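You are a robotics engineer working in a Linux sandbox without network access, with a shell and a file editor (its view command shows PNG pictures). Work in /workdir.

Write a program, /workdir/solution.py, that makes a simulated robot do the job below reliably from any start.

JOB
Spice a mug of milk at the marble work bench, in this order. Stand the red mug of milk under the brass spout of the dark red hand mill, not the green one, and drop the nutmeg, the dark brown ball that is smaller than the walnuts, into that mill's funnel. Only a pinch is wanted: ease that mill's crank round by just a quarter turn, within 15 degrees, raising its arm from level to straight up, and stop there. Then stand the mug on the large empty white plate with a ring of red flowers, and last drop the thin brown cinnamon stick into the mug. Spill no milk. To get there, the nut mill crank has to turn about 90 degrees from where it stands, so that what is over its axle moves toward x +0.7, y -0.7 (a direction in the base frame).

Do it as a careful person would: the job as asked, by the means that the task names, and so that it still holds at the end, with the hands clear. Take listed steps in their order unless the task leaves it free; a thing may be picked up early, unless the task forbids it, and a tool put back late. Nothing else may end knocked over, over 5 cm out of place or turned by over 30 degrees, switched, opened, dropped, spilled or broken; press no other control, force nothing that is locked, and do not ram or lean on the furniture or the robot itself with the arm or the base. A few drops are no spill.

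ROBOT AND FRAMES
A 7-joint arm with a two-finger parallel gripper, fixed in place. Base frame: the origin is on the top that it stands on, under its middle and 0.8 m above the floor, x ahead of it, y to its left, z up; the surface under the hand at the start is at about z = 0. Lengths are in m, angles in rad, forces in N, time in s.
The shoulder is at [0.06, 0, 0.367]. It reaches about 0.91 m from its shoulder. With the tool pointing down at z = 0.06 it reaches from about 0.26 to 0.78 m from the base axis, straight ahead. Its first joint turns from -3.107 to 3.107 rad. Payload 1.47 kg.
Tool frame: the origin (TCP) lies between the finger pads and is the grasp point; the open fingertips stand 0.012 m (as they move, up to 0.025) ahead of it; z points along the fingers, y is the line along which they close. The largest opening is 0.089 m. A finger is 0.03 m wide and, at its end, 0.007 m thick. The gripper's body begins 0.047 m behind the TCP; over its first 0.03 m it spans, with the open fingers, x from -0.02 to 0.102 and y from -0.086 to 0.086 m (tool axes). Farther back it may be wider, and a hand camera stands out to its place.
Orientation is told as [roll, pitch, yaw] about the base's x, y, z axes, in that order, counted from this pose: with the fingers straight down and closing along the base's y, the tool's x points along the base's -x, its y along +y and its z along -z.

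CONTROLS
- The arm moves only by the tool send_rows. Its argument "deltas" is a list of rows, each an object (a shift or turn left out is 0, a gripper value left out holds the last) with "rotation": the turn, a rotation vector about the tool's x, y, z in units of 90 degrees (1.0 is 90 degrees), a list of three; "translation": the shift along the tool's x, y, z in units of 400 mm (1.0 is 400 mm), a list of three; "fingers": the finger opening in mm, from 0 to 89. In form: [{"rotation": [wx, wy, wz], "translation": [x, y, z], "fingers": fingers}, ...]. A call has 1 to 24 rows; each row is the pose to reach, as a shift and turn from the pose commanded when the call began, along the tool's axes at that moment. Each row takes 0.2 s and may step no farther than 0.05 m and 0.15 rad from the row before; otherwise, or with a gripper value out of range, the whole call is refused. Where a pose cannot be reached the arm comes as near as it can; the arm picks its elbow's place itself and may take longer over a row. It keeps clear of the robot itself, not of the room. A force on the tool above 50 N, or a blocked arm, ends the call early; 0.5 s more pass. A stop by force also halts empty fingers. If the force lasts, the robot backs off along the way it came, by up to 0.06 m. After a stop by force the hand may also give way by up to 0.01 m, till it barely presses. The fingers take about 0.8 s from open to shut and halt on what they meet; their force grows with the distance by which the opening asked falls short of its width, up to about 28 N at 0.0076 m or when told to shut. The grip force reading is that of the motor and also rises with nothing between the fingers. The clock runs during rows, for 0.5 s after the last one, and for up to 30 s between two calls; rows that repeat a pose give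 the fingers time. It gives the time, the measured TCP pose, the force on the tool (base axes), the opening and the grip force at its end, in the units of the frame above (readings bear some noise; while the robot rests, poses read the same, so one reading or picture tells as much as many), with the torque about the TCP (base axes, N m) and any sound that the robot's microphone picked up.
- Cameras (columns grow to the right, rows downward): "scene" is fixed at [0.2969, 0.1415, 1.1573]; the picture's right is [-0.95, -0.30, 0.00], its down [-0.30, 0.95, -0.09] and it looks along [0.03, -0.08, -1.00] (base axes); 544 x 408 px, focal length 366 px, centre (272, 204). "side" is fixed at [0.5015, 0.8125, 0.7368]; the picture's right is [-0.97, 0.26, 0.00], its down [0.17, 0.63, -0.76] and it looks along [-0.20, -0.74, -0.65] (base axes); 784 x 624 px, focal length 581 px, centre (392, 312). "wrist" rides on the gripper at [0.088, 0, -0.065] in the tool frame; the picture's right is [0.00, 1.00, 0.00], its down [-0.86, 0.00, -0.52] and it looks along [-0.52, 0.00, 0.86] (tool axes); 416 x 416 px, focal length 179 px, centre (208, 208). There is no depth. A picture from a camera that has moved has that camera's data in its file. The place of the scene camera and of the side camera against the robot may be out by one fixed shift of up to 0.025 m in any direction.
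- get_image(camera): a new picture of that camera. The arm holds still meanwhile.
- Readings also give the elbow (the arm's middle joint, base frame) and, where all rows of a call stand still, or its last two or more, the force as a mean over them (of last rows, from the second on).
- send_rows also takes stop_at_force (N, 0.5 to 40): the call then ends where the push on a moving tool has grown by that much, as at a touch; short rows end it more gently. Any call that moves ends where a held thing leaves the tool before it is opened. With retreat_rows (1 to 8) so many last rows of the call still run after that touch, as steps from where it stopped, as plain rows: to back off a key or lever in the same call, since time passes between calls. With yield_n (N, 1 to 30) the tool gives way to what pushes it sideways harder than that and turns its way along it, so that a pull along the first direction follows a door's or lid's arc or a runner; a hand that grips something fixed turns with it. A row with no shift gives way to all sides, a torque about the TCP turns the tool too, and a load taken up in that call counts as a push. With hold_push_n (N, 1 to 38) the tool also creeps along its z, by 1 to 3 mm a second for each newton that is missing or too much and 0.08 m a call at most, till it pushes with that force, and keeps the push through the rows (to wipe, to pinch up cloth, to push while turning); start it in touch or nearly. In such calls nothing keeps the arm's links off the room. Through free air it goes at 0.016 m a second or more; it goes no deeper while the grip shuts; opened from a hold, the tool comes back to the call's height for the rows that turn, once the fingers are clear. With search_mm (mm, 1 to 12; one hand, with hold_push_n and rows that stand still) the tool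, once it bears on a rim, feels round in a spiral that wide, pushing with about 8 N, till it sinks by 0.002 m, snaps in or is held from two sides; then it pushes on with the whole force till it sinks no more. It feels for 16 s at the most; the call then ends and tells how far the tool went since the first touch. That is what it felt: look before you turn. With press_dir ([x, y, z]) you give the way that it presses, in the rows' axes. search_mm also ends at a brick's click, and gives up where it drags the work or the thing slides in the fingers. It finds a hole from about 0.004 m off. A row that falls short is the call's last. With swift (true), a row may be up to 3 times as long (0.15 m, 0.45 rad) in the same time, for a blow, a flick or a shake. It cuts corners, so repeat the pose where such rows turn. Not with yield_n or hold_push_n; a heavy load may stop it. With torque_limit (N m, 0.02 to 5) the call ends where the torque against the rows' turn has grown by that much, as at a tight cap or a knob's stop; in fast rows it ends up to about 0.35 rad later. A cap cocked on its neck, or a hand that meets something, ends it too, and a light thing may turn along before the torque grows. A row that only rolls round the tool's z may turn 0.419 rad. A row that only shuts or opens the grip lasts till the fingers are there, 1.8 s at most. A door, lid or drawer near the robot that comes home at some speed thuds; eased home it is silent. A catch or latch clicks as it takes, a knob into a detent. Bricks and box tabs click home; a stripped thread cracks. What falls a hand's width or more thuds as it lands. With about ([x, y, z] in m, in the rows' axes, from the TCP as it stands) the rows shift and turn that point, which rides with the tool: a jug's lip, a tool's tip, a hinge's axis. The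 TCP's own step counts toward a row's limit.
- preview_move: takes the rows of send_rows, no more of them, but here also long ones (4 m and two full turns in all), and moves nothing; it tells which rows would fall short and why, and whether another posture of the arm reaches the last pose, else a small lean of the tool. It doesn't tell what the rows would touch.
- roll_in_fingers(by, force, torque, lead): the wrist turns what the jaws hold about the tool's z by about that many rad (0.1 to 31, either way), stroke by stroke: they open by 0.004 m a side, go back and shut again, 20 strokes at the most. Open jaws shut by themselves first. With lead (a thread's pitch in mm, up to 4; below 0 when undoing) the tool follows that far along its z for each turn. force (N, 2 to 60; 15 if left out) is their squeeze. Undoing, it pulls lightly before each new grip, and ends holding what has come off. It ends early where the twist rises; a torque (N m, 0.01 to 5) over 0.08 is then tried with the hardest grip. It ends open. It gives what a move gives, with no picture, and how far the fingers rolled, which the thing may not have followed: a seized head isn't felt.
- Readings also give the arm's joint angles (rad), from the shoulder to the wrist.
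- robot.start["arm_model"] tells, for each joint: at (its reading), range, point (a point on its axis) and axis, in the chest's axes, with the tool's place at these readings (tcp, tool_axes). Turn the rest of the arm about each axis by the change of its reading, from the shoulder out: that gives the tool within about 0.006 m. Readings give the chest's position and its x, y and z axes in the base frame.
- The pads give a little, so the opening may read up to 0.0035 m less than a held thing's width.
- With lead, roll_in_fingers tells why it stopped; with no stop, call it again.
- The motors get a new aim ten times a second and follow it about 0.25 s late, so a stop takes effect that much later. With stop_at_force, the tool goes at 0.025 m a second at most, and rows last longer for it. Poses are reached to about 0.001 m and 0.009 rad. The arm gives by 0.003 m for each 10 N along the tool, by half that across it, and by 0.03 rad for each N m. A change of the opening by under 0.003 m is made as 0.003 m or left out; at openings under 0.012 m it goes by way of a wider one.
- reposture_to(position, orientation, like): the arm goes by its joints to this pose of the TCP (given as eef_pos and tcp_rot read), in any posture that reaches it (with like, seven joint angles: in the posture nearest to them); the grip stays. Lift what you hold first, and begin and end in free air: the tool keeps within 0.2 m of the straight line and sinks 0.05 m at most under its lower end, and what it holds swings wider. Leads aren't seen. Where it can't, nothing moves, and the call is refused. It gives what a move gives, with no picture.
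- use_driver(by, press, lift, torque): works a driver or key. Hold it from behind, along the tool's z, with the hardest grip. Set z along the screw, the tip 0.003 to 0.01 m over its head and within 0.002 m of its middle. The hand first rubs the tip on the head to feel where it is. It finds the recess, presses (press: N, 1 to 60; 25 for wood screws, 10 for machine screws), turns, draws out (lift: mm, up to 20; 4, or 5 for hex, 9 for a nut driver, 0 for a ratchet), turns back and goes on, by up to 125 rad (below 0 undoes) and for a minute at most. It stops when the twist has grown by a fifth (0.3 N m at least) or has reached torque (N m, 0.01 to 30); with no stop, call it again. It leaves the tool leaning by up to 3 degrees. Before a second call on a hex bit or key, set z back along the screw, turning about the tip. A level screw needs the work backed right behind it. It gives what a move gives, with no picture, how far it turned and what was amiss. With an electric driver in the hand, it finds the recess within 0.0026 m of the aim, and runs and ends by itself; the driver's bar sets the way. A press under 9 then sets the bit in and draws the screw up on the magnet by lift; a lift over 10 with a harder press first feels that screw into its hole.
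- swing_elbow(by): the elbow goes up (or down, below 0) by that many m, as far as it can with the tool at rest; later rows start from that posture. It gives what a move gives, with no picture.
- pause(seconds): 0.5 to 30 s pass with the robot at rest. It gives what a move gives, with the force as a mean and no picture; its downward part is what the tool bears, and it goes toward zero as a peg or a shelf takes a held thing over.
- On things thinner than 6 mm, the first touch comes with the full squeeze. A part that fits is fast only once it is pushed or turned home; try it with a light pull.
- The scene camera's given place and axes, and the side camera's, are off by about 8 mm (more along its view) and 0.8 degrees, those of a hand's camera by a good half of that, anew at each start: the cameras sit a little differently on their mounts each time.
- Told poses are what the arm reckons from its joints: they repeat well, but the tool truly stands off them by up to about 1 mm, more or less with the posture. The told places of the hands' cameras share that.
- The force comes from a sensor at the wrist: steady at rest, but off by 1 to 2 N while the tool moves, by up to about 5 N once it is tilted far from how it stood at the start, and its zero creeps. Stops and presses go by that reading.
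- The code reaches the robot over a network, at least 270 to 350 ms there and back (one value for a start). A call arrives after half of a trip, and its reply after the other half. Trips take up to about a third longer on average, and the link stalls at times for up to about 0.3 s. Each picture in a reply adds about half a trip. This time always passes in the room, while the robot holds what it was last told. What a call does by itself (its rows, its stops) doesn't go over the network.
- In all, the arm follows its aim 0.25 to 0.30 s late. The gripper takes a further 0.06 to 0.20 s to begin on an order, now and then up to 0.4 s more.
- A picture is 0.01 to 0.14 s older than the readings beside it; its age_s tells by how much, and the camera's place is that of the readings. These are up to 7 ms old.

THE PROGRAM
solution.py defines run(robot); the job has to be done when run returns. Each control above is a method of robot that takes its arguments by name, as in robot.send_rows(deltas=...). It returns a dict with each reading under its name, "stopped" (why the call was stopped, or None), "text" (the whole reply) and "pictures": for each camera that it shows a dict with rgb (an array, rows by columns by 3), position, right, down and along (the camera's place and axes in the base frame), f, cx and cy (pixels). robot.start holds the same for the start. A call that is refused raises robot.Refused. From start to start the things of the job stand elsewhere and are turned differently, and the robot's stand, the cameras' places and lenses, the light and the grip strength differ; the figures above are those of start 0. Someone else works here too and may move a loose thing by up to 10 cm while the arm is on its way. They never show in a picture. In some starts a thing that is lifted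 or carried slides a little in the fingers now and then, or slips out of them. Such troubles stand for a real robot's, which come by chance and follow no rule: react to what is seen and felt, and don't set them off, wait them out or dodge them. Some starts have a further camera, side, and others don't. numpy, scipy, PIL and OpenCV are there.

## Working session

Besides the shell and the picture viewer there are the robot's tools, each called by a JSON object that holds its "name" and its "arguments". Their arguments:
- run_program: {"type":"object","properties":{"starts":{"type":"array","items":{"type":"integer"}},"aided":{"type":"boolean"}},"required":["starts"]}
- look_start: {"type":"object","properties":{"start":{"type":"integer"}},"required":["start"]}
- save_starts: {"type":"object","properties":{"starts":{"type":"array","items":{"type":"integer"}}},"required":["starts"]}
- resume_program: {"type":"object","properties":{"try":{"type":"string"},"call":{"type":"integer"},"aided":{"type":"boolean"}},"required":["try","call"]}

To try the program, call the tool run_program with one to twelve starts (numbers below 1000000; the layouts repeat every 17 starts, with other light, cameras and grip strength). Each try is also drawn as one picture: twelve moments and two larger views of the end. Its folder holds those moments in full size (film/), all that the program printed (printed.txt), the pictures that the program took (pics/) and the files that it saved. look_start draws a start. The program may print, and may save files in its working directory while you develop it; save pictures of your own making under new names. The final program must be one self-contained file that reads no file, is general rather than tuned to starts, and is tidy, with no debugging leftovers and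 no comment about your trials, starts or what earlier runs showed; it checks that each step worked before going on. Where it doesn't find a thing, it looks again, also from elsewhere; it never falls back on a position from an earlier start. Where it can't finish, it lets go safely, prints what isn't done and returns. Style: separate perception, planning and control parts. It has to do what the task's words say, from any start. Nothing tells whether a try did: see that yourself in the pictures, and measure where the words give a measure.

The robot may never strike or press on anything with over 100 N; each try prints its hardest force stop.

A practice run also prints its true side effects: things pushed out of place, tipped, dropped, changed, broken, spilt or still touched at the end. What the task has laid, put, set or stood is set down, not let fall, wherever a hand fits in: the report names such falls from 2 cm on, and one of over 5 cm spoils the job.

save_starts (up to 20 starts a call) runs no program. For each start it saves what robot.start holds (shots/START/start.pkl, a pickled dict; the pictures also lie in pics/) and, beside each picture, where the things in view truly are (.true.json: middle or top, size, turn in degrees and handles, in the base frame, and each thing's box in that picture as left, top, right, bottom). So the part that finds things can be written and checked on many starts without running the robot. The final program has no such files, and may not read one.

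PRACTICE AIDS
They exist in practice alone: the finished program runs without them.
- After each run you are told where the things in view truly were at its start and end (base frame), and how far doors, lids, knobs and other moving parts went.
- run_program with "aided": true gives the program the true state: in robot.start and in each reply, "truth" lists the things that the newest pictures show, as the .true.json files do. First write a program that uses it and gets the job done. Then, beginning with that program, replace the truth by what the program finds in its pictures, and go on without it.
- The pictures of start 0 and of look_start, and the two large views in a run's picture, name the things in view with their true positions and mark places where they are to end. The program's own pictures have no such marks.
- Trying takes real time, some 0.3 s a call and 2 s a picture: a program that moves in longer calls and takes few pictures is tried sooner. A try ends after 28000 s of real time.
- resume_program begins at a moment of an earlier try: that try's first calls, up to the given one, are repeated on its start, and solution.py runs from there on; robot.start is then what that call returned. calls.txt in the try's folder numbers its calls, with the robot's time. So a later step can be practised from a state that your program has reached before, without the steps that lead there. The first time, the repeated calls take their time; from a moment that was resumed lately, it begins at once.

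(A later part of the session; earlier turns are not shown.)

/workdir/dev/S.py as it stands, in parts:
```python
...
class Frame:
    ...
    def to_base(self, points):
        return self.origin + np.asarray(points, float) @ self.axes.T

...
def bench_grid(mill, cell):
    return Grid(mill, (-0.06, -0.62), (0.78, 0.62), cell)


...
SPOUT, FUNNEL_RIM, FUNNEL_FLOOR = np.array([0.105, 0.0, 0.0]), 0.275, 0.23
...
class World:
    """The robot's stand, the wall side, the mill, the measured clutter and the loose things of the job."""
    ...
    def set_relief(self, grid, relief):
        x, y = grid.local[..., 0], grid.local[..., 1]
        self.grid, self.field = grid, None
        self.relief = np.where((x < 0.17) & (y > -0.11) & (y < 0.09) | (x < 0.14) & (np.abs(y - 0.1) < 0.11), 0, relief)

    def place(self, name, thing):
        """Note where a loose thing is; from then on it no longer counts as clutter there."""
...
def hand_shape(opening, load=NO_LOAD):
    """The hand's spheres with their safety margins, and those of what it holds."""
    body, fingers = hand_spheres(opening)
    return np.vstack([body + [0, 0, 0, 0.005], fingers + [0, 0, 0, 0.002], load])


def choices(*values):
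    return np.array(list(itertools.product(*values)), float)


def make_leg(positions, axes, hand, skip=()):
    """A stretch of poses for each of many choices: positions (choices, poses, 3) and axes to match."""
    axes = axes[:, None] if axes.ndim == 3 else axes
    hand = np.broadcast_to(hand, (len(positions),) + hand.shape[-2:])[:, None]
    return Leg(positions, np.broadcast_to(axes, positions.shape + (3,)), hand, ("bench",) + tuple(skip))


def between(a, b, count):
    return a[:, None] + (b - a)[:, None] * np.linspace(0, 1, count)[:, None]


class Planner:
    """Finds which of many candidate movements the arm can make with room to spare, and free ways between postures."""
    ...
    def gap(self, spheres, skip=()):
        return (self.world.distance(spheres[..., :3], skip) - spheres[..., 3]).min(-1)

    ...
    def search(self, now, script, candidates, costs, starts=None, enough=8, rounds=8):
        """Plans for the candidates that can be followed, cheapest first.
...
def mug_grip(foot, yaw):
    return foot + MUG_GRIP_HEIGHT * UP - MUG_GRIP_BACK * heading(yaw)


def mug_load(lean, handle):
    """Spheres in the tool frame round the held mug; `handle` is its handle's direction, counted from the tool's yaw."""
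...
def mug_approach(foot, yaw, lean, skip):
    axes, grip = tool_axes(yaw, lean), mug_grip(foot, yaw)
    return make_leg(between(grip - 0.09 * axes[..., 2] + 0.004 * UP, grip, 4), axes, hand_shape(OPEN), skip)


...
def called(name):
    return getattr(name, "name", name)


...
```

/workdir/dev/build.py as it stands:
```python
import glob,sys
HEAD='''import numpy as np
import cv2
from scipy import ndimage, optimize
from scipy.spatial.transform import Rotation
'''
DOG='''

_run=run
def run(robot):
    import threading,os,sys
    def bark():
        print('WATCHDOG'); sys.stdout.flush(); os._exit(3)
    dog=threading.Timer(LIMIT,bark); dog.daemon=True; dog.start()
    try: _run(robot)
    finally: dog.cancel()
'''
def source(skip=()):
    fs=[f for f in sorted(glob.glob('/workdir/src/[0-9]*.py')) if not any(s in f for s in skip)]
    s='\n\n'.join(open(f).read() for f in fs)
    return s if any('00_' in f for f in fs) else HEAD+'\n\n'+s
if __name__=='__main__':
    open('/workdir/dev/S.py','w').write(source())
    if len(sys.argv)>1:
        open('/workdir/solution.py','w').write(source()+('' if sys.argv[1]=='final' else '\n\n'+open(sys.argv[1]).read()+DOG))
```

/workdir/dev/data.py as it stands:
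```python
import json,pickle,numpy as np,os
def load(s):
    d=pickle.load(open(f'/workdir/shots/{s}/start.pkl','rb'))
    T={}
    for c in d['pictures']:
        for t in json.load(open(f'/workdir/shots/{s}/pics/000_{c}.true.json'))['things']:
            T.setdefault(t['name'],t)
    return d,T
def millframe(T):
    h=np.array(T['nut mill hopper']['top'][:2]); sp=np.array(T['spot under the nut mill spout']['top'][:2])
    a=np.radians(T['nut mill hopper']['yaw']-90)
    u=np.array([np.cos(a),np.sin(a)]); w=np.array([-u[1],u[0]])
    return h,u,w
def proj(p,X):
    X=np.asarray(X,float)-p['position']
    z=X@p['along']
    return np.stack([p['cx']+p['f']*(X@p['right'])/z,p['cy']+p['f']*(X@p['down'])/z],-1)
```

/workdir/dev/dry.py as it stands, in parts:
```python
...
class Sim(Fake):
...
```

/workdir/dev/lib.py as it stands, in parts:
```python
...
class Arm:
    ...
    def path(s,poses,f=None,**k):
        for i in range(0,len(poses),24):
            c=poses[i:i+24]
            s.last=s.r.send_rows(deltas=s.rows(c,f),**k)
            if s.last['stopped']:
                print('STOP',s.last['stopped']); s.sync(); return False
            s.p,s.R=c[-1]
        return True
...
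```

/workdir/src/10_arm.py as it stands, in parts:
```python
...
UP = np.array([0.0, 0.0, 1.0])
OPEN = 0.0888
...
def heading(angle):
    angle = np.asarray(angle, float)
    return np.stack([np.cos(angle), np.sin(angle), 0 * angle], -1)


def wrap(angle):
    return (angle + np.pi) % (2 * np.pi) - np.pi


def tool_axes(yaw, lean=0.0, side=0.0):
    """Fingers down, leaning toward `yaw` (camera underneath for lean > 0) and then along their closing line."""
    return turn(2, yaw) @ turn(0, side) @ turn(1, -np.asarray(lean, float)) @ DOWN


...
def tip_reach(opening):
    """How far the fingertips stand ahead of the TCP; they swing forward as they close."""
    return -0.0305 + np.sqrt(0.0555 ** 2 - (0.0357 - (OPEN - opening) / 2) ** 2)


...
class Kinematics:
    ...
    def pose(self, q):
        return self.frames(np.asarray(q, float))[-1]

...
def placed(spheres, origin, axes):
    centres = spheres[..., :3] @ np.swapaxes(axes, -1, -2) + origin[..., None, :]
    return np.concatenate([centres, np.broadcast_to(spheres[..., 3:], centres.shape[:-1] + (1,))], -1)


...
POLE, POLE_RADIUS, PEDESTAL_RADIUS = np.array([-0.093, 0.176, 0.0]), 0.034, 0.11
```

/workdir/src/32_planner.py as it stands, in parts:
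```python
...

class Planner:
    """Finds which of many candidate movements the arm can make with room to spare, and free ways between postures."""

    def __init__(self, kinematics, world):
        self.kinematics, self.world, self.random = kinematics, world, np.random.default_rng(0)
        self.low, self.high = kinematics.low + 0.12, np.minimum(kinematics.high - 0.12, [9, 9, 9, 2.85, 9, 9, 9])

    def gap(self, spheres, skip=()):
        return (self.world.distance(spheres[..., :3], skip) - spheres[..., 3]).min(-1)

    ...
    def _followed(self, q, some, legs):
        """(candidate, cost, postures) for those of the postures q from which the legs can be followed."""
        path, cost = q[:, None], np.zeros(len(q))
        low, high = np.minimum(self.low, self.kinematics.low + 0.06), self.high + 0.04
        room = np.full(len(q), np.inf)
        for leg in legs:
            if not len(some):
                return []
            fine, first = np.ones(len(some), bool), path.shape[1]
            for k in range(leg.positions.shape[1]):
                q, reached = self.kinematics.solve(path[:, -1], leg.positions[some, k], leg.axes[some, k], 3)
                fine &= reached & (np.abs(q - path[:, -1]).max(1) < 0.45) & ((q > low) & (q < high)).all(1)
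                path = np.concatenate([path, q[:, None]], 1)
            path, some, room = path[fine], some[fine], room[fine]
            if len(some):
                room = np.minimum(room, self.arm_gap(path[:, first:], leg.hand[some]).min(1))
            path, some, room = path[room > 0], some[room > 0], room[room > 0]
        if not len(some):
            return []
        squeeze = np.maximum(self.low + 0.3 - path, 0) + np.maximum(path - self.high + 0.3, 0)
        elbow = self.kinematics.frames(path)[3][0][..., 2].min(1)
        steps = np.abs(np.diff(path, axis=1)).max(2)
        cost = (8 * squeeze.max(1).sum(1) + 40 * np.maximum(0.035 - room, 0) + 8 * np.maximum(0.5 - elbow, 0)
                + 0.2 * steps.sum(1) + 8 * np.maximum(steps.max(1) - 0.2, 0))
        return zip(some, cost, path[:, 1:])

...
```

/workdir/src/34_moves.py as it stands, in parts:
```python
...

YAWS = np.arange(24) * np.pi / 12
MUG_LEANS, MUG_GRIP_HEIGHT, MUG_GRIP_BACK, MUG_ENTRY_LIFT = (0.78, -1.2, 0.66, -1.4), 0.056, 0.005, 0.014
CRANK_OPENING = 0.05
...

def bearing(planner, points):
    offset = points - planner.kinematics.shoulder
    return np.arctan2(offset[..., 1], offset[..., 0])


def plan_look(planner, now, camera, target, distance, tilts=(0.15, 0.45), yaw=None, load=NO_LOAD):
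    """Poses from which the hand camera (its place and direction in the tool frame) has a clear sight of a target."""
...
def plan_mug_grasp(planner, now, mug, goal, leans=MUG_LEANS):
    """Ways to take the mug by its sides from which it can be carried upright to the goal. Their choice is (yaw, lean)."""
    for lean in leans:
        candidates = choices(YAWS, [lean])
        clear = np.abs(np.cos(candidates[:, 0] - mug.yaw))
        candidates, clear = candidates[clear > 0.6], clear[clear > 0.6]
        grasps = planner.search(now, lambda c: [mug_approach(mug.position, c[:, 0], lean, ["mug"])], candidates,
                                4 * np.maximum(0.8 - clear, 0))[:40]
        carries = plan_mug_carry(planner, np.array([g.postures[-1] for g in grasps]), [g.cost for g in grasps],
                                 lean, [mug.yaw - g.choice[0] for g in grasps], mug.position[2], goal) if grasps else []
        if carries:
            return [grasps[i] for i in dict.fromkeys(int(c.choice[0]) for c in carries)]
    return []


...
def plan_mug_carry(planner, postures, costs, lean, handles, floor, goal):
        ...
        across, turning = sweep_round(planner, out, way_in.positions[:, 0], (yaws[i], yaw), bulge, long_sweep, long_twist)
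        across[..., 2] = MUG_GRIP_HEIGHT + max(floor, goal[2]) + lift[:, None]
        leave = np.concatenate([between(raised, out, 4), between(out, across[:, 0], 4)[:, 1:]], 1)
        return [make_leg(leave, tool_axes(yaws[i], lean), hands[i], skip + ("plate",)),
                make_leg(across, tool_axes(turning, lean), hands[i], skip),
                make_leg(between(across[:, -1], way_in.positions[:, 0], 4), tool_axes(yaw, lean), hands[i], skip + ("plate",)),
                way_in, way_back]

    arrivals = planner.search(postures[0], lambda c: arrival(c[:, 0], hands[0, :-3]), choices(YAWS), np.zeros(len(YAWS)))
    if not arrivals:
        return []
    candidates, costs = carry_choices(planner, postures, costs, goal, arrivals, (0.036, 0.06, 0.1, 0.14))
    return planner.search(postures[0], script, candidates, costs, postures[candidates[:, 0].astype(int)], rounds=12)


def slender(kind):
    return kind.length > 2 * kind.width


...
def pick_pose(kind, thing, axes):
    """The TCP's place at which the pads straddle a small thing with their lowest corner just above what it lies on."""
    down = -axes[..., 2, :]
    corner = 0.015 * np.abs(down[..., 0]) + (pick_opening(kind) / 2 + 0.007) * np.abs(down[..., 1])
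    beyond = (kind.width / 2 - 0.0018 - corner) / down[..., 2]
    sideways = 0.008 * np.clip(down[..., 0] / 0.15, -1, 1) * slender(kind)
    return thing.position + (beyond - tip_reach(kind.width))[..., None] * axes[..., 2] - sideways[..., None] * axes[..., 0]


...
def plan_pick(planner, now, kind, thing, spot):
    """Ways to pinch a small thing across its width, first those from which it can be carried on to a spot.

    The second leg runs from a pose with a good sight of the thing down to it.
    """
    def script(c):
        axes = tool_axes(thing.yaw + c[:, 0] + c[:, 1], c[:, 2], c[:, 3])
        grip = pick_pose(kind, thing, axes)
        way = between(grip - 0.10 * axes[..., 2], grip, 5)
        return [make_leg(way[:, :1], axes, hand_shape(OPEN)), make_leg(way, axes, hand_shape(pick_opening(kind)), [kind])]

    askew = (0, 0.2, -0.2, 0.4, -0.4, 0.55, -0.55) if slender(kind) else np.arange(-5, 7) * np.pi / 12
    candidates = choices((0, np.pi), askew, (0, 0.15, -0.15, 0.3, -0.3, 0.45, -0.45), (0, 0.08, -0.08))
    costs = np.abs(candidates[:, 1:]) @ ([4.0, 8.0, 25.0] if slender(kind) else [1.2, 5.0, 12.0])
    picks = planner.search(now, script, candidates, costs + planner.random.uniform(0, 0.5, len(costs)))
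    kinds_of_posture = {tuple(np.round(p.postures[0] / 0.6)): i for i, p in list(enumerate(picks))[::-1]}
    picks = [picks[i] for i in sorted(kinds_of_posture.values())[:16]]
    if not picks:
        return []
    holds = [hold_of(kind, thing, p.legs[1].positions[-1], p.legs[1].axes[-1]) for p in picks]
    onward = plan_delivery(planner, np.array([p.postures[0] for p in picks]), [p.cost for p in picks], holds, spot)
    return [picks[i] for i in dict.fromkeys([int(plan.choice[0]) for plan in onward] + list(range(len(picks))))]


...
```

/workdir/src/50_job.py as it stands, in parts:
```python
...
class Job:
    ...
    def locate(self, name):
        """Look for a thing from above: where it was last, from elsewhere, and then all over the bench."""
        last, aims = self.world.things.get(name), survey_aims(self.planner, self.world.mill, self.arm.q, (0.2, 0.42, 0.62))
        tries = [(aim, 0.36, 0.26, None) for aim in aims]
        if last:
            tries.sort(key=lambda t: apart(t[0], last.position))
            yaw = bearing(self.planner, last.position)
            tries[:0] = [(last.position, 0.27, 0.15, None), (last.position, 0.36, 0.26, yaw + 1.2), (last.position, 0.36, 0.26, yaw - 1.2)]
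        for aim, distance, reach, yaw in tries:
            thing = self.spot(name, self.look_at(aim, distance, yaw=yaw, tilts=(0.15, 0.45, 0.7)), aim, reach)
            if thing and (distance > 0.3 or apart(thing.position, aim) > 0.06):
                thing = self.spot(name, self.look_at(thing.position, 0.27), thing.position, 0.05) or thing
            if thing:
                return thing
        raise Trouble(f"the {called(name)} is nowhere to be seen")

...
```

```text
    plan_mug_grasp 25 (np.float64(2.4), array([4.19, 0.78]), array([ 0.26,  0.76,  0.33,  1.67, -0.54,  1.53, -0.21])) 1.2
      carry 43 (np.float64(3.9), array([0.  , 0.06, 0.05, 0.  , 0.  , 5.24])) 0.5
    plan_delivery 36 (np.float64(6.8), array([ 2.  ,  0.  ,  0.  ,  0.  ,  0.  ,  2.36, -0.5 ]), array([-0.47,  0.25,  1.21,  2.59, -0.2 ,  0.76,  0.49])) 0.6
    plan_pick 16 (np.float64(3.8), array([0. , 0. , 0.3, 0. ]), array([-0.47,  0.25,  1.21,  2.59, -0.2 ,  0.76,  0.49])) 0.7
    plan_delivery 31 (np.float64(3.5), array([ 0.  ,  0.  ,  0.  ,  0.  ,  0.  ,  2.62, -0.5 ]), array([-0.47,  0.25,  1.21,  2.59, -0.2 ,  0.76,  0.49])) 0.6
    route 2 [-1.13  0.21  0.84  1.92 -0.43  0.62  0.47] [-0.97  0.54  0.91  2.12 -0.83  0.8  -1.35] [0.045 0.049]
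    plan_crank 25 (np.float64(4.7), array([-1.  , -0.1 ,  0.7 , -0.35]), array([-1.4 , -0.28,  0.94,  2.6 , -1.98,  0.19,  0.79])) 0.2
    route 2 [-0.97  0.54  0.91  2.12 -0.83  0.8  -1.35] [-1.4  -0.28  0.94  2.6  -1.98  0.19  0.79] [0.049 0.053]
      carry 59 (np.float64(4.3), array([0.  , 0.04, 0.  , 0.  , 0.  , 6.02])) 0.7
    plan_mug_grasp 9 (np.float64(2.0), array([5.24, 0.78]), array([-0.77,  0.54,  0.81,  2.32, -1.76,  0.99, -0.69])) 0.7
    route 2 [-1.61  0.19  1.19  1.94 -0.51  0.89 -0.94] [-0.77  0.54  0.81  2.32 -1.76  0.99 -0.69] [0.027 0.043]
      carry 44 (np.float64(2.2), array([0.  , 0.04, 0.  , 0.  , 0.  , 5.76])) 0.6
    route 2 [ 0.27  0.85  1.16  2.2  -1.42  1.61 -0.36] [-0.31  0.86  1.23  1.93 -0.58  1.3  -2.21] [0.043 0.052]
    plan_delivery 41 (np.float64(14.4), array([ 0.  ,  0.  ,  0.  ,  0.  ,  0.  ,  4.71, -0.45]), array([ 0.23, -0.05, -0.24,  2.79, -0.04,  0.86, -0.01])) 0.8
    plan_pick 8 (np.float64(8.4), array([3.14, 0.  , 0.45, 0.  ]), array([ 0.23, -0.05, -0.24,  2.79, -0.04,  0.86, -0.01])) 0.9
    route 2 [-0.31  0.86  1.23  1.93 -0.58  1.3  -2.21] [ 0.23 -0.05 -0.24  2.79 -0.04  0.86 -0.01] [0.052 0.052]
    plan_delivery 40 (np.float64(5.9), array([ 0.  ,  0.  ,  0.05,  0.  ,  0.  ,  5.24, -0.45]), array([ 0.26, -0.06, -0.26,  2.79, -0.04,  0.86, -0.  ])) 0.5
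The job is done.
    route 2 [-0.39 -0.13 -0.52  2.03 -0.32  1.6   2.56] [-1.94 -0.78  0.18  2.54  0.01  1.59  2.62] [0.049 0.053]
      carry 60 (np.float64(6.0), array([1.  , 0.04, 0.  , 0.  , 0.  , 5.24])) 0.9
    plan_mug_grasp 23 (np.float64(3.1), array([4.19, 0.78]), array([-0.64,  0.64,  1.05,  2.33, -0.89,  1.47,  0.04])) 1.0
      carry 36 (np.float64(3.3), array([0.  , 0.04, 0.05, 0.  , 0.  , 5.24])) 0.6
    plan_delivery 49 (np.float64(5.6), array([ 0.  ,  0.  ,  0.  ,  0.  ,  0.  ,  2.36, -0.5 ]), array([-0.78,  0.51,  1.36,  2.54, -0.95,  0.82, -0.34])) 0.6
    plan_pick 16 (np.float64(2.1), array([ 3.14, -0.26,  0.15,  0.  ]), array([-0.78,  0.51,  1.36,  2.54, -0.95,  0.82, -0.34])) 0.7
    plan_delivery 43 (np.float64(4.1), array([ 0.  ,  0.  ,  0.  ,  0.  ,  0.  ,  2.62, -0.5 ]), array([-0.76,  0.48,  1.34,  2.54, -0.92,  0.8 , -0.36])) 0.5
    route 2 [-1.32  0.29  1.06  1.91 -0.58  0.66  0.57] [-1.06  0.61  1.02  2.11 -0.93  0.86 -1.29] [0.044 0.051]
    plan_crank 29 (np.float64(4.3), array([-1.  ,  0.  ,  0.7 , -0.55]), array([-0.79, -0.18,  0.27,  2.61, -2.26,  0.22,  0.91])) 0.2
    route 2 [-1.06  0.61  1.02  2.11 -0.93  0.86 -1.29] [-0.79 -0.18  0.27  2.61 -2.26  0.22  0.91] [0.051 0.053]
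      carry 57 (np.float64(4.1), array([2.  , 0.04, 0.  , 0.  , 0.  , 0.26])) 0.8
    plan_mug_grasp 16 (np.float64(2.0), array([5.24, 0.78]), array([-0.24,  0.4 ,  0.25,  2.31, -1.64,  0.74, -0.66])) 0.9
    route 2 [-0.89 -0.08  0.36  2.27 -0.25  0.43 -1.12] [-0.24  0.4   0.25  2.31 -1.64  0.74 -0.66] [0.053 0.045]
      carry 45 (np.float64(2.3), array([0.  , 0.04, 0.  , 0.  , 0.  , 0.26])) 0.5
    plan_delivery 47 (np.float64(9.3), array([ 1.  ,  0.  ,  0.  ,  0.  ,  0.  ,  3.93, -1.05]), array([ 0.77,  0.25,  0.57,  2.5 ,  2.57, -0.54, -0.86])) 0.8
    plan_pick 16 (np.float64(5.5), array([ 0.  , -0.2 , -0.15,  0.  ]), array([ 0.77,  0.25,  0.57,  2.5 ,  2.57, -0.54, -0.86])) 0.9
    plan_delivery 35 (np.float64(4.0), array([ 0.  ,  0.  ,  0.  ,  0.  ,  0.  ,  3.67, -1.05]), array([ 0.72,  0.25,  0.63,  2.5 ,  2.55, -0.55, -0.83])) 0.5
The job is done.
006_start5 ['mug 1.8', 'plate 2.0']
   8 take_mug<move_mug<mug_to_mil ['mug [None, None] sl1.6']
   9 look_at<locate<mug_to_mill ['mug [1.1, 1.1] sl0.8 h-3']
   12 turn_crank ['shift None crank -0.03490658503988659']
   13 read_crank<turn_crank ['shift [ 0.002 -0.003  0.   ] crank 1.53588974175501']
   14 take_mug<move_mug<mug_to_pla ['mug [None, None] sl1.6']
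   15 plate_under_mug<move_mug<mug ['mug [None, None] sl1.3', 'plate [2.2, 3.5] sl1.2']
   16 look_at<locate<mug_to_plate ['mug [1.0, 0.9] sl0.1 h-1', 'plate [2.8, 2.3] sl0.1']
   17 look_at<locate<mug_to_plate ['mug [1.1, 1.2] sl0.5 h-1', 'plate [5.1, 3.5] sl0.5']
   18 look_at<locate<mug_to_plate ['mug [2.2, 2.1] sl0.2 h-1', 'plate [4.1, 2.7] sl0.1']
   19 mug_to_plate ['mug [2.0, 1.9] sl0.2 h-1', 'plate [4.1, 2.7] sl0.1']
   20 look_at<locate<mug_to_plate ['mug [2.0, 1.9] sl0.1 h-1', 'plate [4.1, 2.7] sl0.1']
   21 look_at<locate<mug_to_plate ['mug [2.8, 2.8] sl0.1 h-1', 'plate [2.2, 3.5] sl0.1']
   22 look_at<locate<mug_to_plate ['mug [1.7, 1.7] sl0.1 h-1', 'plate [2.2, 2.3] sl0.2']
   23 look_at<locate<mug_to_plate ['mug [1.0, 1.0] sl0.1 h1', 'plate [1.4, 0.8] sl0.1']
   28 look_at<locate<known<pick<ci ['mug [1.2, 1.1] sl0.2 h1', 'plate [2.2, 2.3] sl0.2']
006_start1 ['mug 3.0', 'plate 2.3']
   8 take_mug<move_mug<mug_to_mil ['mug [None, None] sl1.5']
   9 look_at<locate<mug_to_mill ['mug [1.3, 1.5] sl0.8 h-']
   11 nutmeg_to_funnel ['mug [212.1, None] sl0.3']
   12 turn_crank ['mug [None, None] sl0.3', 'shift None crank 0.0']
   13 read_crank<turn_crank ['mug [None, None] sl0.2', 'shift [ 0.001 -0.002  0.   ] crank 1.53588974175501']
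   14 look_at<locate<take_mug<move ['mug [1.0, 1.1] sl0.8 h-']
   15 look_at<locate<take_mug<move ['mug [1.3, 1.4] sl0.8 h-']
   16 look_at<locate<take_mug<move ['mug [1.3, 1.4] sl0.8 h-']
   17 look_at<locate<take_mug<move ['mug [1.3, 1.1] sl0.8 h-']
   18 look_at<locate<take_mug<move ['mug [1.3, 1.4] sl0.8 h-']
006_start12 ['mug 2.4', 'plate 3.1']
   8 take_mug<move_mug<mug_to_mil ['mug [None, None] sl1.6']
   9 look_at<locate<mug_to_mill ['mug [3.0, 3.0] sl0.9 h115']
   12 look_at<locate<known<pick<nu ['plate [2.8, 3.5] sl0.6']
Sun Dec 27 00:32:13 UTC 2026
```

```bash
cd /workdir; python3 - <<'E'
def sub(f,old,new):
    s=open(f).read(); assert s.count(old)==1,(f,old,s.count(old)); open(f,'w').write(s.replace(old,new))
sub('src/34_moves.py','''    sideways = 0.008 * np.clip(down[..., 0] / 0.15, -1, 1) * slender(kind)
    return thing.position + (beyond - tip_reach(kind.width))[..., None] * axes[..., 2] - sideways[..., None] * axes[..., 0]''','''    to_low_corner = 0.008 * slender(kind) * np.clip(down[..., :1] / 0.15, -1, 1) * axes[..., 0] * [1, 1, 0]
    return thing.position + (beyond - tip_reach(kind.width))[..., None] * axes[..., 2] - to_low_corner''')
E
python3 dev/build.py; export OMP_NUM_THREADS=1 OPENBLAS_NUM_THREADS=1; (timeout 400 python3 dev/dry.py 1 3 4 6 7 8 9 10 > /tmp/a.txt 2>&1 &  timeout 400 python3 dev/dry.py 11 12 13 14 15 16 2 > /tmp/b.txt 2>&1; wait); cat /tmp/a.txt /tmp/b.txt | cut -c1-260
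```

```text
== 1 None The job is done.
   wall 7 sim 181 calls 143 ['mug tilt45u', 'nut tilt9u', 'cra tilt50u', 'mug tilt45u', 'cin tilt9u'] {'plan_look': 0.5, 'route': 0.3, 'plan_mug_carry': 2.7, 'plan_mug_grasp': 1.9, 'plan_delivery': 2.6, 'plan_pick': 1.7, 'plan_crank': 0.3}
== 3 None The job is done.
   wall 7 sim 178 calls 141 ['mug tilt45u', 'nut tilt0t', 'cra tilt50t', 'mug tilt45u', 'cin tilt17u'] {'plan_look': 0.6, 'route': 0.2, 'plan_mug_carry': 2.6, 'plan_mug_grasp': 1.6, 'plan_delivery': 2.3, 'plan_pick': 1.6, 'plan_crank': 0.2}
== 4 None The job is done.
   wall 9 sim 186 calls 146 ['mug tilt45u', 'nut tilt26t', 'cra tilt50u', 'mug tilt45u', 'cin tilt17u'] {'plan_look': 0.7, 'route': 0.4, 'plan_mug_carry': 2.6, 'plan_mug_grasp': 1.7, 'plan_delivery': 3.5, 'plan_pick': 2.7, 'plan_drop': 0.3, 'plan_crank': 0.3}
== 6 None     route None [-0.77 -0.39 -0.02  2.27 -0.22  1.64  2.65] [ 1.97 -0.48  0.76  2.22  0.11  1.68  2.6 ] [0.053 0.031]
    route None [-0.77 -0.39 -0.02  2.27 -0.22  1.64  2.65] [ 2.02 -0.46  0.72  2.22  0.09  1.68  2.62] [0.053 0.031]
    route None [-0.77 -0.39 -0.02  2.27 -0.22  1.64  2.65] [ 2.4  -0.36  0.41  2.22 -0.01  1.68  2.76] [0.053 0.019]
    route None [-0.77 -0.39 -0.02  2.27 -0.22  1.64  2.65] [ 2.16 -1.01  0.73  2.55  0.17  1.34  1.3 ] [0.053 0.028]
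    route None [-0.77 -0.39 -0.02  2.27 -0.22  1.64  2.65] [ 2.07 -0.24  0.61  2.18 -2.78 -1.29  0.96] [0.053 0.053]
The job is done.
   wall 12 sim 178 calls 140 ['mug tilt45u', 'nut tilt0t', 'cra tilt61u', 'mug tilt45u', 'cin tilt0t'] {'plan_look': 0.6, 'route': 4.7, 'plan_mug_carry': 2.7, 'plan_mug_grasp': 1.9, 'plan_delivery': 2.3, 'plan_pick': 1.2, 'plan_crank': 0.3}
== 7 None The job is done.
   wall 8 sim 185 calls 146 ['mug tilt45u', 'nut tilt9u', 'cra tilt62t', 'mug tilt45u', 'cin tilt10t'] {'plan_look': 0.5, 'route': 0.4, 'plan_mug_carry': 2.3, 'plan_mug_grasp': 1.5, 'plan_delivery': 3.9, 'plan_pick': 2.6, 'plan_crank': 0.3}
== 8 None The job is done.
   wall 7 sim 182 calls 142 ['mug tilt45u', 'nut tilt9t', 'cra tilt50u', 'mug tilt45u', 'cin tilt0u'] {'plan_look': 0.7, 'route': 0.2, 'plan_mug_carry': 2.8, 'plan_mug_grasp': 1.8, 'plan_delivery': 2.3, 'plan_pick': 1.4, 'plan_crank': 0.3}
== 9 None The job is done.
   wall 7 sim 183 calls 142 ['mug tilt45u', 'nut tilt9u', 'cra tilt50t', 'mug tilt45u', 'cin tilt26u'] {'plan_look': 0.5, 'route': 0.2, 'plan_mug_carry': 2.5, 'plan_mug_grasp': 1.5, 'plan_delivery': 2.4, 'plan_pick': 1.5, 'plan_crank': 0.3}
== 10 None The job is done.
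   wall 8 sim 172 calls 145 ['mug tilt45u', 'nut tilt0u', 'cra tilt50u', 'mug tilt45u', 'cin tilt17u'] {'plan_look': 0.6, 'route': 0.5, 'plan_mug_carry': 2.5, 'plan_mug_grasp': 1.6, 'plan_delivery': 2.8, 'plan_pick': 1.6, 'plan_crank': 0.4}
== 11 None The job is done.
   wall 9 sim 177 calls 143 ['mug tilt45u', 'nut tilt9u', 'cra tilt50u', 'mug tilt45u', 'cin tilt0u'] {'plan_look': 0.5, 'route': 0.2, 'plan_mug_carry': 2.9, 'plan_mug_grasp': 1.9, 'plan_delivery': 4.1, 'plan_pick': 3.1, 'plan_drop': 0.2, 'plan_crank': 0.2}
== 12 None     route None [ 0.16 -0.52 -1.15  2.06 -0.28  1.74 -2.65] [ 1.91 -0.56  0.9   2.2   0.23  1.73  2.63] [0.049 0.053]
    route None [ 1.76 -0.8   1.01  2.22  0.31  1.73  2.24] [ 1.35  0.36 -0.03  2.33 -0.76  1.06 -0.45] [0.053 0.052]
    route None [ 1.76 -0.8   1.01  2.22  0.31  1.73  2.24] [ 1.06  0.38  0.27  2.32 -0.85  1.13 -0.39] [0.053 0.052]
    route None [ 1.76 -0.8   1.01  2.22  0.31  1.73  2.24] [ 1.75  0.39 -0.44  2.35 -0.61  0.97 -0.56] [0.053 0.052]
    route None [ 1.76 -0.8   1.01  2.22  0.31  1.73  2.24] [ 1.5   0.25 -0.15  2.52 -0.94  0.92 -0.47] [0.053 0.052]
    route None [ 1.76 -0.8   1.01  2.22  0.31  1.73  2.24] [ 0.71  0.45  0.62  2.3  -0.96  1.24 -0.31] [0.053 0.052]
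Trouble: no free way to take the mug.
    route None [ 1.76 -0.8   1.01  2.22  0.31  1.73  2.24] [ 0.85  0.1   0.11  2.4  -0.38  0.94  2.55] [0.053 0.052]
    route None [ 1.76 -0.8   1.01  2.22  0.31  1.73  2.24] [ 1.37  0.05 -0.38  2.49 -0.45  0.84  2.37] [0.053 0.052]
    route None [ 1.76 -0.8   1.01  2.22  0.31  1.73  2.24] [ 0.72  0.04  0.27  2.49 -0.49  0.86  2.4 ] [0.053 0.052]
    route None [ 1.76 -0.8   1.01  2.22  0.31  1.73  2.24] [ 0.7   0.1   0.27  2.4  -0.4   0.94  2.56] [0.053 0.052]
    route None [ 1.76 -0.8   1.01  2.22  0.31  1.73  2.24] [ 0.79 -0.02  0.21  2.58 -0.57  0.75  2.23] [0.053 0.052]
    route None [ 1.76 -0.8   1.01  2.22  0.31  1.73  2.24] [ 1.11 -0.17 -0.12  2.43 -0.42  1.11  2.26] [0.053 0.053]
    route None [ 1.76 -0.8   1.01  2.22  0.31  1.73  2.24] [ 0.76 -0.18  0.21  2.43 -0.36  1.08  2.22] [0.053 0.053]
    route None [ 1.76 -0.8   1.01  2.22  0.31  1.73  2.24] [ 1.03 -0.11 -0.08  2.35 -0.33  1.18  2.44] [0.053 0.053]
    route None [ 1.76 -0.8   1.01  2.22  0.31  1.73  2.24] [ 0.7  -0.18  0.27  2.43 -0.35  1.08  2.21] [0.053 0.053]
    route None [ 1.76 -0.8   1.01  2.22  0.31  1.73  2.24] [ 0.48 -0.12  0.47  2.35 -0.27  1.16  2.39] [0.053 0.053]
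    route None [ 1.76 -0.8   1.01  2.22  0.31  1.73  2.24] [ 0.76 -0.17 -0.19  2.42  0.36  1.1  -2.24] [0.053 0.053]
    route None [ 1.76 -0.8   1.01  2.22  0.31  1.73  2.24] [ 0.64 -0.16 -0.07  2.42  0.38  1.1  -2.26] [0.053 0.053]
    route None [ 1.76 -0.8   1.01  2.22  0.31  1.73  2.24] [ 0.15 -0.18  0.4   2.41  0.46  1.13 -2.32] [0.053 0.053]
The job is done.
   wall 27 sim 204 calls 159 ['mug tilt45u', 'nut tilt9t', 'cra tilt39t', 'mug tilt45u', 'cin tilt9u'] {'plan_look': 1.1, 'route': 17.2, 'plan_mug_carry': 3.6, 'plan_mug_grasp': 2.6, 'plan_delivery': 3.5, 'plan_pick': 2.6, 'plan_drop': 0.2, 'plan_crank': 0.4}
== 13 None The job is done.
   wall 9 sim 198 calls 152 ['mug tilt45u', 'nut tilt0t', 'cra tilt38u', 'mug tilt45u', 'cin tilt5u'] {'plan_look': 0.7, 'route': 0.9, 'plan_mug_carry': 2.9, 'plan_mug_grasp': 1.8, 'plan_delivery': 3.4, 'plan_pick': 2.3, 'plan_crank': 0.2}
== 14 None The job is done.
   wall 7 sim 184 calls 146 ['mug tilt45u', 'nut tilt5u', 'cra tilt50u', 'mug tilt45u', 'cin tilt9t'] {'plan_look': 0.8, 'route': 0.2, 'plan_mug_carry': 2.9, 'plan_mug_grasp': 1.8, 'plan_delivery': 2.3, 'plan_pick': 1.5, 'plan_crank': 0.2}
== 15 None The job is done.
   wall 9 sim 181 calls 144 ['mug tilt45u', 'nut tilt9t', 'cra tilt50u', 'mug tilt45u', 'cin tilt17u'] {'plan_look': 0.6, 'route': 0.4, 'plan_mug_carry': 2.7, 'plan_mug_grasp': 1.8, 'plan_delivery': 4.0, 'plan_pick': 2.9, 'plan_drop': 0.2, 'plan_crank': 0.3}
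== 16 None The job is done.
   wall 7 sim 190 calls 145 ['mug tilt45u', 'nut tilt9u', 'cra tilt62u', 'mug tilt45u', 'cin tilt26u'] {'plan_look': 0.7, 'route': 0.2, 'plan_mug_carry': 2.5, 'plan_mug_grasp': 1.7, 'plan_delivery': 2.5, 'plan_pick': 1.7, 'plan_crank': 0.2}
== 2 None Trouble: no free way to take the mug.
Trouble: no free way to take the mug.
Trouble: no free way to take the mug.
Trouble: no free way to take the mug.
Trouble: no free way to take the mug.
Trouble: no free way to take the mug.
Not done: stand the mug under the spout; drop the nutmeg into the funnel; turn the crank by a quarter turn; stand the mug on the plate; drop the cinnamon stick into the mug.
   wall 3 sim 47 calls 43 [] {'plan_look': 0.6, 'route': 0.7, 'plan_mug_carry': 0.8, 'plan_mug_grasp': 1.8}
```

```bash
cd /workdir; ls shots/2 shots/2/pics; export OMP_NUM_THREADS=1; cat > /tmp/d2.py <<'E'
import sys; sys.path.insert(0,'/workdir/dev')
from dry import *
np.set_printoptions(precision=3,suppress=True,linewidth=200)
sim=Sim(2); w=World(); w.mill=sim.mill; w.set_relief(bench_grid(sim.mill,0.003),sim.relief.copy())
for n,t in sim.things.items(): w.place(n,t); print(called(n),t)
print('mill',sim.mill.origin,sim.mill.yaw)
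pl=Planner(sim.k,w); goal=sim.mill.to_base(SPOUT+[0.002,0,0]); print(goal)
now=sim.q; skip=('mug','handle')
for lean in (0.78,0.66,0.55,0.95,-0.78,-1.0,-1.2,-1.4):
    hand=hand_shape(0.076,mug_load(lean,0))[:-3]
    yaws=np.arange(48)*np.pi/24
    res=[]
    for name,f in (('at',lambda y:[make_leg(between(mug_grip(goal,y),mug_grip(goal,y)+0.014*UP,2),tool_axes(y,lean),hand_shape(OPEN),skip)]),
        ('slide.09',lambda y:[make_leg(between(mug_grip(goal,y)+0.014*UP-0.09*heading(y),mug_grip(goal,y)+0.014*UP,4),tool_axes(y,lean),hand,skip)]),
        ('slide.04',lambda y:[make_leg(between(mug_grip(goal,y)+0.014*UP-0.04*heading(y),mug_grip(goal,y)+0.014*UP,4),tool_axes(y,lean),hand,skip)]),
        ('back',lambda y:[mug_approach(goal,y,lean,skip)])):
        legs=f(yaws); room=np.min([pl.gap(placed(l.hand,l.positions,l.axes),l.skip).min(1) for l in legs],0)
        P=pl.search(now,lambda c:f(c[:,0]),choices(yaws),np.zeros(48),enough=1e9)
        rel=lambda y:sorted(set(int(round(np.degrees(wrap(a-sim.mill.yaw-np.pi)))) for a in y))
        print(lean,name,'hand',rel(yaws[room>0]),'arm',rel([p.choice[0] for p in P]))
E
python3 /tmp/d2.py
```

```text
shots/2:
pics
start.pkl

shots/2/pics:
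000_scene.json
000_scene.png
000_scene.true.json
000_side.json
000_side.png
000_side.true.json
000_wrist.json
000_wrist.png
000_wrist.true.json
mug Thing(position=array([-0.219,  0.02 ,  0.   ]), yaw=np.float64(0.5934119456780721))
plate Thing(position=array([-0.193,  0.293,  0.   ]), yaw=np.float64(-1.1868238913561442))
nutmeg Thing(position=array([-0.18 , -0.229,  0.009]), yaw=np.float64(2.2863813201125716))
cinnamon stick Thing(position=array([-0.177, -0.412,  0.005]), yaw=np.float64(2.5656340004316642))
mill [ 0.42 -0.1   0.  ] -3.141592653589793
[ 0.313 -0.1    0.   ]
0.78 at hand [-53, -45, -38, -30, -22, -15, -8, 0, 7, 15, 22, 30] arm [-53, 7, 15, 22, 30]
0.78 slide.09 hand [] arm []
0.78 slide.04 hand [-38, 22] arm [22]
0.78 back hand [-53, -45, 22] arm [22]
0.66 at hand [-67, -60, -53, -45, -38, -30, -22, -15, -8, 0, 7, 15, 22, 30] arm [-67, -60, -53, 7, 15, 22, 30]
0.66 slide.09 hand [22] arm [22]
0.66 slide.04 hand [-45, -38, 22] arm [22]
0.66 back hand [-67, -60, -53, -45, -38, -30, 22] arm [-67, -60, 22]
0.55 at hand [] arm []
0.55 slide.09 hand [22] arm [22]
0.55 slide.04 hand [-67, -60, -53, -45, -38, 22] arm [-67, -60, 22]
0.55 back hand [] arm []
0.95 at hand [-53, -45, -38, -30, -22, -15, -8, 0, 7, 15, 22, 30, 38] arm [22, 30, 38]
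0.95 slide.09 hand [] arm []
0.95 slide.04 hand [-38, -30, -22, 22] arm [22]
0.95 back hand [22] arm [22]
-0.78 at hand [] arm []
-0.78 slide.09 hand [] arm []
-0.78 slide.04 hand [] arm []
-0.78 back hand [] arm []
-1.0 at hand [] arm []
-1.0 slide.09 hand [] arm []
-1.0 slide.04 hand [] arm []
-1.0 back hand [] arm []
-1.2 at hand [-105, -97, -90, 128, 135, 142] arm [128]
-1.2 slide.09 hand [] arm []
-1.2 slide.04 hand [] arm []
-1.2 back hand [] arm []
-1.4 at hand [-90, -83, 128, 135] arm []
-1.4 slide.09 hand [] arm []
-1.4 slide.04 hand [] arm []
-1.4 back hand [] arm []
```

{"name": "look_start", "arguments": {"start": 2}}

```text
t: 0.0
eef_pos: [0.3076, -0.0905, 0.5057]
tcp_rot: [0.0, 0.0, 0.002]
ft_force: [0.0, 0.0, 0.0]
moment: [0.0, 0.0, 0.0]
width: 0.0888
grasp_force: 0.1
joint angles: [-1.384, -0.876, 0.517, 2.075, 0.405, 1.85, 2.222]
elbow: [0.0491, 0.1969, 0.59]
chest position: [-0.0001, -0.0, 0.367]
chest axes: [[1.0, -0.0002, 0.0], [0.0002, 1.0, 0.0], [0.0, 0.0, 1.0]]
pictures: runs/007_start2/pics/000_scene.png, runs/007_start2/pics/000_wrist.png, runs/007_start2/pics/000_side.png
```

```bash
cd /workdir; python3 - <<'E'
import cv2,numpy as np
a=cv2.imread('shots/2/pics/000_scene.png'); b=cv2.imread('shots/2/pics/000_side.png')
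a=cv2.resize(a,None,fx=624/408,fy=624/408); cv2.imwrite('v/m.png',np.hstack([a,b]))
E
```

```text
(no output)
```

View /workdir/v/m.png

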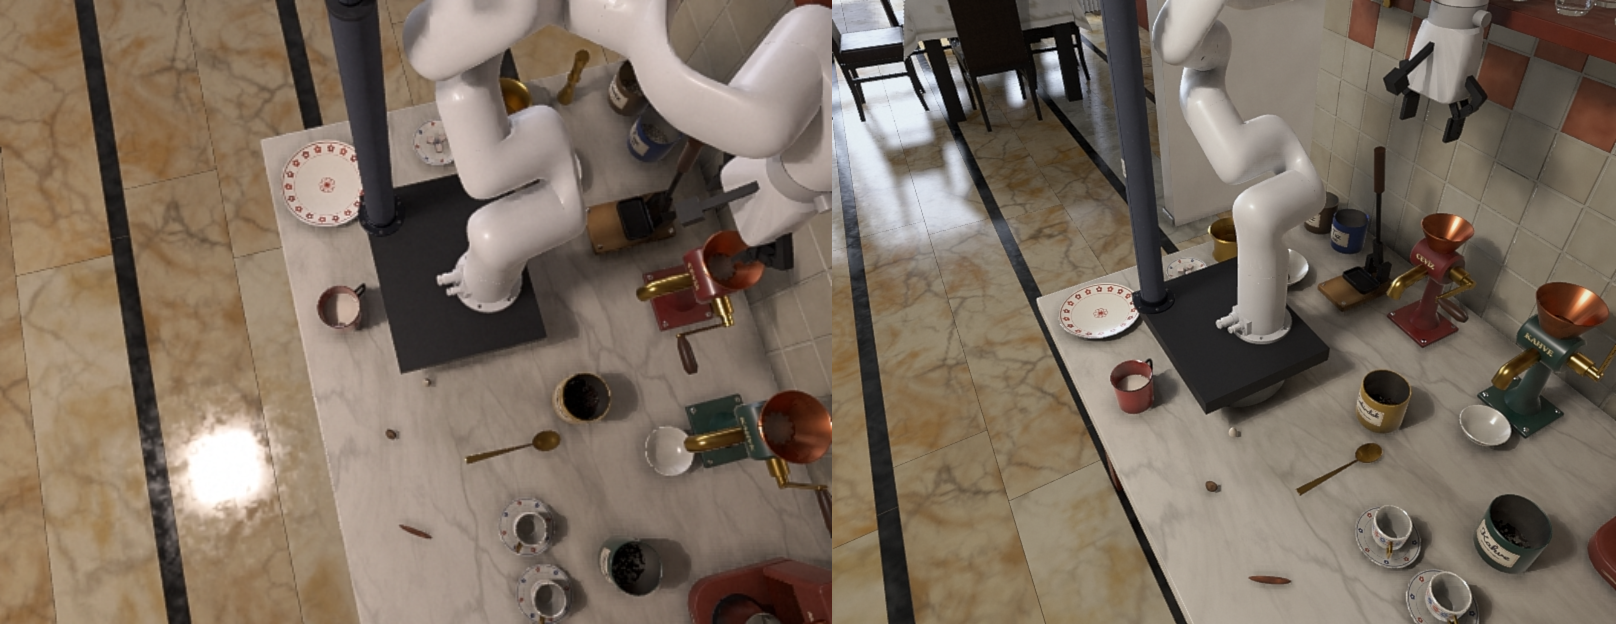

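```bash
cd /workdir; python3 - <<'E'
def sub(f,old,new):
    s=open(f).read(); assert s.count(old)==1,(f,old,s.count(old)); open(f,'w').write(s.replace(old,new))
f='src/34_moves.py'
sub(f,'''YAWS = np.arange(24) * np.pi / 12
''','''YAWS, FINE_YAWS = np.arange(24) * np.pi / 12, np.arange(72) * np.pi / 36
''')
sub(f,'''def bearing(planner, points):
    offset = points - planner.kinematics.shoulder
    return np.arctan2(offset[..., 1], offset[..., 0])


''','')
sub(f,"candidates = choices(YAWS, [lean])","candidates = choices(FINE_YAWS, [lean])")
sub(f,'''hands[0, :-3]), choices(YAWS), np.zeros(len(YAWS)))''','''hands[0, :-3]), choices(FINE_YAWS), 0 * FINE_YAWS, enough=np.inf)''')
sub(f,'''        grasps = planner.search(now, lambda c: [mug_approach(mug.position, c[:, 0], lean, ["mug"])], candidates,
                                4 * np.maximum(0.8 - clear, 0))[:40]''','''        grasps = unlike(planner.search(now, lambda c: [mug_approach(mug.position, c[:, 0], lean, ["mug"])], candidates,
                                       4 * np.maximum(0.8 - clear, 0)), 0.3)[:40]''')
sub(f,'''    picks = planner.search(now, script, candidates, costs + planner.random.uniform(0, 0.5, len(costs)))
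    kinds_of_posture = {tuple(np.round(p.postures[0] / 0.6)): i for i, p in list(enumerate(picks))[::-1]}
    picks = [picks[i] for i in sorted(kinds_of_posture.values())[:16]]
''','''    picks = unlike(planner.search(now, script, candidates, costs + planner.random.uniform(0, 0.5, len(costs))), 0.35)[:16]
''')
import re
for f in ('src/34_moves.py','src/50_job.py'):
    s=open(f).read(); s=s.replace('bearing(self.planner, ','self.planner.bearing(').replace('bearing(planner, ','planner.bearing('); open(f,'w').write(s)
f='src/32_planner.py'
sub(f,'''class Planner:''','''def unlike(plans, least):
    """The plans without those that begin in nearly the same posture as an earlier one."""
    kept = []
    for plan in plans:
        if all(np.abs(plan.postures[0] - other.postures[0]).max() > least for other in kept):
            kept.append(plan)
    return kept


class Planner:''')
sub(f,'''    def gap(self, spheres, skip=()):''','''    def bearing(self, points):
        offset = points - self.kinematics.shoulder
        return np.arctan2(offset[..., 1], offset[..., 0])

    def past_pole(self, q):
        """Whether the hand has got behind the pole on the side from which the first joint can't follow it."""
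        round_base = q[..., 0] + wrap(self.bearing(self.kinematics.pose(q)[0]) - q[..., 0])
        return np.abs(round_base - self.bearing(POLE) + np.pi) > np.pi

    def gap(self, spheres, skip=()):''')
sub(f,'''+ 0.2 * steps.sum(1) + 8 * np.maximum(steps.max(1) - 0.2, 0))''','''+ 0.2 * steps.sum(1) + 8 * np.maximum(steps.max(1) - 0.2, 0) + 8 * self.past_pole(path[:, 0]))''')
E
python3 dev/build.py; export OMP_NUM_THREADS=1 OPENBLAS_NUM_THREADS=1; (timeout 400 python3 dev/dry.py 6 12 4 11 15 0 > /tmp/a.txt 2>&1 &  timeout 400 python3 dev/dry.py -v 2 > /tmp/b.txt 2>&1; wait); cat /tmp/a.txt /tmp/b.txt | cut -c1-260 | head -90
```

```text
== 6 None The job is done.
   wall 7 sim 185 calls 146 ['mug tilt45u', 'nut tilt0t', 'cra tilt61u', 'mug tilt45u', 'cin tilt0t'] {'plan_look': 0.5, 'route': 0.2, 'plan_mug_carry': 2.6, 'plan_mug_grasp': 1.6, 'plan_delivery': 2.0, 'plan_pick': 1.3, 'plan_crank': 0.3}
== 12 None The job is done.
   wall 8 sim 185 calls 146 ['mug tilt45u', 'nut tilt9t', 'cra tilt62t', 'mug tilt45u', 'cin tilt9u'] {'plan_look': 0.5, 'route': 1.7, 'plan_mug_carry': 2.8, 'plan_mug_grasp': 1.6, 'plan_delivery': 1.9, 'plan_pick': 1.3, 'plan_crank': 0.2}
== 4 None The job is done.
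   wall 8 sim 191 calls 147 ['mug tilt45u', 'nut tilt26t', 'cra tilt50u', 'mug tilt45u', 'cin tilt0t'] {'plan_look': 0.5, 'route': 0.5, 'plan_mug_carry': 2.5, 'plan_mug_grasp': 1.5, 'plan_delivery': 3.0, 'plan_pick': 2.2, 'plan_drop': 0.2, 'plan_crank': 0.3}
== 11 None The job is done.
   wall 7 sim 173 calls 143 ['mug tilt45u', 'nut tilt17t', 'cra tilt50u', 'mug tilt45u', 'cin tilt0t'] {'plan_look': 0.5, 'route': 0.3, 'plan_mug_carry': 2.9, 'plan_mug_grasp': 1.7, 'plan_delivery': 2.0, 'plan_pick': 1.2, 'plan_crank': 0.3}
== 15 None The job is done.
   wall 8 sim 194 calls 145 ['mug tilt45u', 'nut tilt5t', 'cra tilt62t', 'mug tilt45u', 'cin tilt0u'] {'plan_look': 0.4, 'route': 0.6, 'plan_mug_carry': 3.0, 'plan_mug_grasp': 1.6, 'plan_delivery': 3.1, 'plan_pick': 2.3, 'plan_crank': 0.2}
== 0 None The job is done.
   wall 7 sim 175 calls 144 ['mug tilt45u', 'nut tilt17u', 'cra tilt50u', 'mug tilt45u', 'cin tilt26u'] {'plan_look': 0.5, 'route': 0.2, 'plan_mug_carry': 2.8, 'plan_mug_grasp': 1.6, 'plan_delivery': 2.5, 'plan_pick': 1.4, 'plan_crank': 0.3}
== 2 None     plan_look 6 (np.float64(6.7), array([1.05, 0.1 ]), array([ 2.59, -0.29, -0.58,  2.18,  0.21,  1.46, -2.19])) 0.0
    route 4 [-1.38 -0.88  0.52  2.08  0.4   1.85  2.22] [ 2.59 -0.29 -0.58  2.18  0.21  1.46 -2.19] [-0.007  0.031]
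    plan_look 188 (np.float64(1.5), array([1.05, 0.3 ]), array([ 1.91, -1.01, -0.62,  2.51, -0.39,  1.76, -2.62])) 0.1
    route 2 [ 2.59 -0.29 -0.58  2.18  0.21  1.46 -2.19] [ 1.91 -1.01 -0.62  2.51 -0.39  1.76 -2.62] [0.031 0.053]
    plan_look 36 (np.float64(3.4), array([0. , 0.3]), array([ 0.94, -1.24, -0.74,  2.47, -0.58,  1.97, -2.61])) 0.0
    route 2 [ 1.91 -1.01 -0.62  2.51 -0.39  1.76 -2.62] [ 0.94 -1.24 -0.74  2.47 -0.58  1.97 -2.61] [0.053 0.021]
    plan_look 135 (np.float64(1.2), array([5.24, 0.1 ]), array([ 0.35, -0.79, -1.09,  2.11, -0.46,  1.87, -2.59])) 0.0
    route 2 [ 0.94 -1.24 -0.74  2.47 -0.58  1.97 -2.61] [ 0.35 -0.79 -1.09  2.11 -0.46  1.87 -2.59] [0.021 0.053]
    plan_look 205 (np.float64(1.2), array([4.19, 0.3 ]), array([ 0.46, -0.34, -1.6 ,  1.87, -0.14,  1.4 , -2.13])) 0.0
    plan_look 180 (np.float64(1.4), array([4.19, 0.1 ]), array([ 0.07, -0.62, -1.77,  1.57, -0.42,  1.86, -2.7 ])) 0.0
    plan_look 138 (np.float64(4.6), array([4.71, 0.1 ]), array([-2.23, -0.42,  0.01,  2.31, -0.26,  1.61,  2.53])) 0.0
    route 2 [ 0.07 -0.62 -1.77  1.57 -0.42  1.86 -2.7 ] [-2.23 -0.42  0.01  2.31 -0.26  1.61  2.53] [0.052 0.053]
    plan_look 45 (np.float64(5.3), array([3.93, 0.1 ]), array([-2.59, -0.52, -0.44,  2.34, -0.46,  1.67,  2.6 ])) 0.0
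      carry 0 [] 0.0
      carry 0 [] 0.0
      carry 0 [] 0.1
      carry 0 [] 0.1
    plan_mug_grasp 0 [] 0.4
Trouble: no free way to take the mug.
    plan_look 72 (np.float64(2.1), array([4.19, 0.15]), array([-2.48, -0.14, -0.5 ,  2.66, -0.46,  0.92,  2.61])) 0.0
      carry 0 [] 0.1
      carry 0 [] 0.1
      carry 0 [] 0.1
      carry 0 [] 0.0
    plan_mug_grasp 0 [] 0.3
Trouble: no free way to take the mug.
    plan_look 90 (np.float64(1.4), array([4.19, 0.15]), array([-2.51, -0.14, -0.47,  2.66, -0.46,  0.92,  2.61])) 0.0
      carry 0 [] 0.0
      carry 0 [] 0.0
      carry 0 [] 0.1
      carry 0 [] 0.0
    plan_mug_grasp 0 [] 0.3
Trouble: no free way to take the mug.
    plan_look 91 (np.float64(1.3), array([4.19, 0.15]), array([-2.54, -0.14, -0.44,  2.66, -0.45,  0.92,  2.61])) 0.0
      carry 0 [] 0.0
      carry 0 [] 0.0
      carry 0 [] 0.1
      carry 0 [] 0.0
    plan_mug_grasp 0 [] 0.3
Trouble: no free way to take the mug.
    plan_look 82 (np.float64(1.3), array([4.19, 0.15]), array([-2.56, -0.14, -0.42,  2.66, -0.45,  0.92,  2.6 ])) 0.0
      carry 0 [] 0.0
      carry 0 [] 0.0
      carry 0 [] 0.1
      carry 0 [] 0.1
    plan_mug_grasp 0 [] 0.3
Trouble: no free way to take the mug.
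    plan_look 93 (np.float64(1.3), array([4.19, 0.15]), array([-2.56, -0.14, -0.41,  2.66, -0.45,  0.92,  2.6 ])) 0.0
      carry 0 [] 0.1
      carry 0 [] 0.1
      carry 0 [] 0.1
      carry 0 [] 0.1
    plan_mug_grasp 0 [] 0.4
Trouble: no free way to take the mug.
Not done: stand the mug under the spout; drop the nutmeg into the funnel; turn the crank by a quarter turn; stand the mug on the plate; drop the cinnamon stick into the mug.
   wall 3 sim 47 calls 44 [] {'plan_look': 0.5, 'route': 0.5, 'plan_mug_carry': 1.2, 'plan_mug_grasp': 2.1}
```

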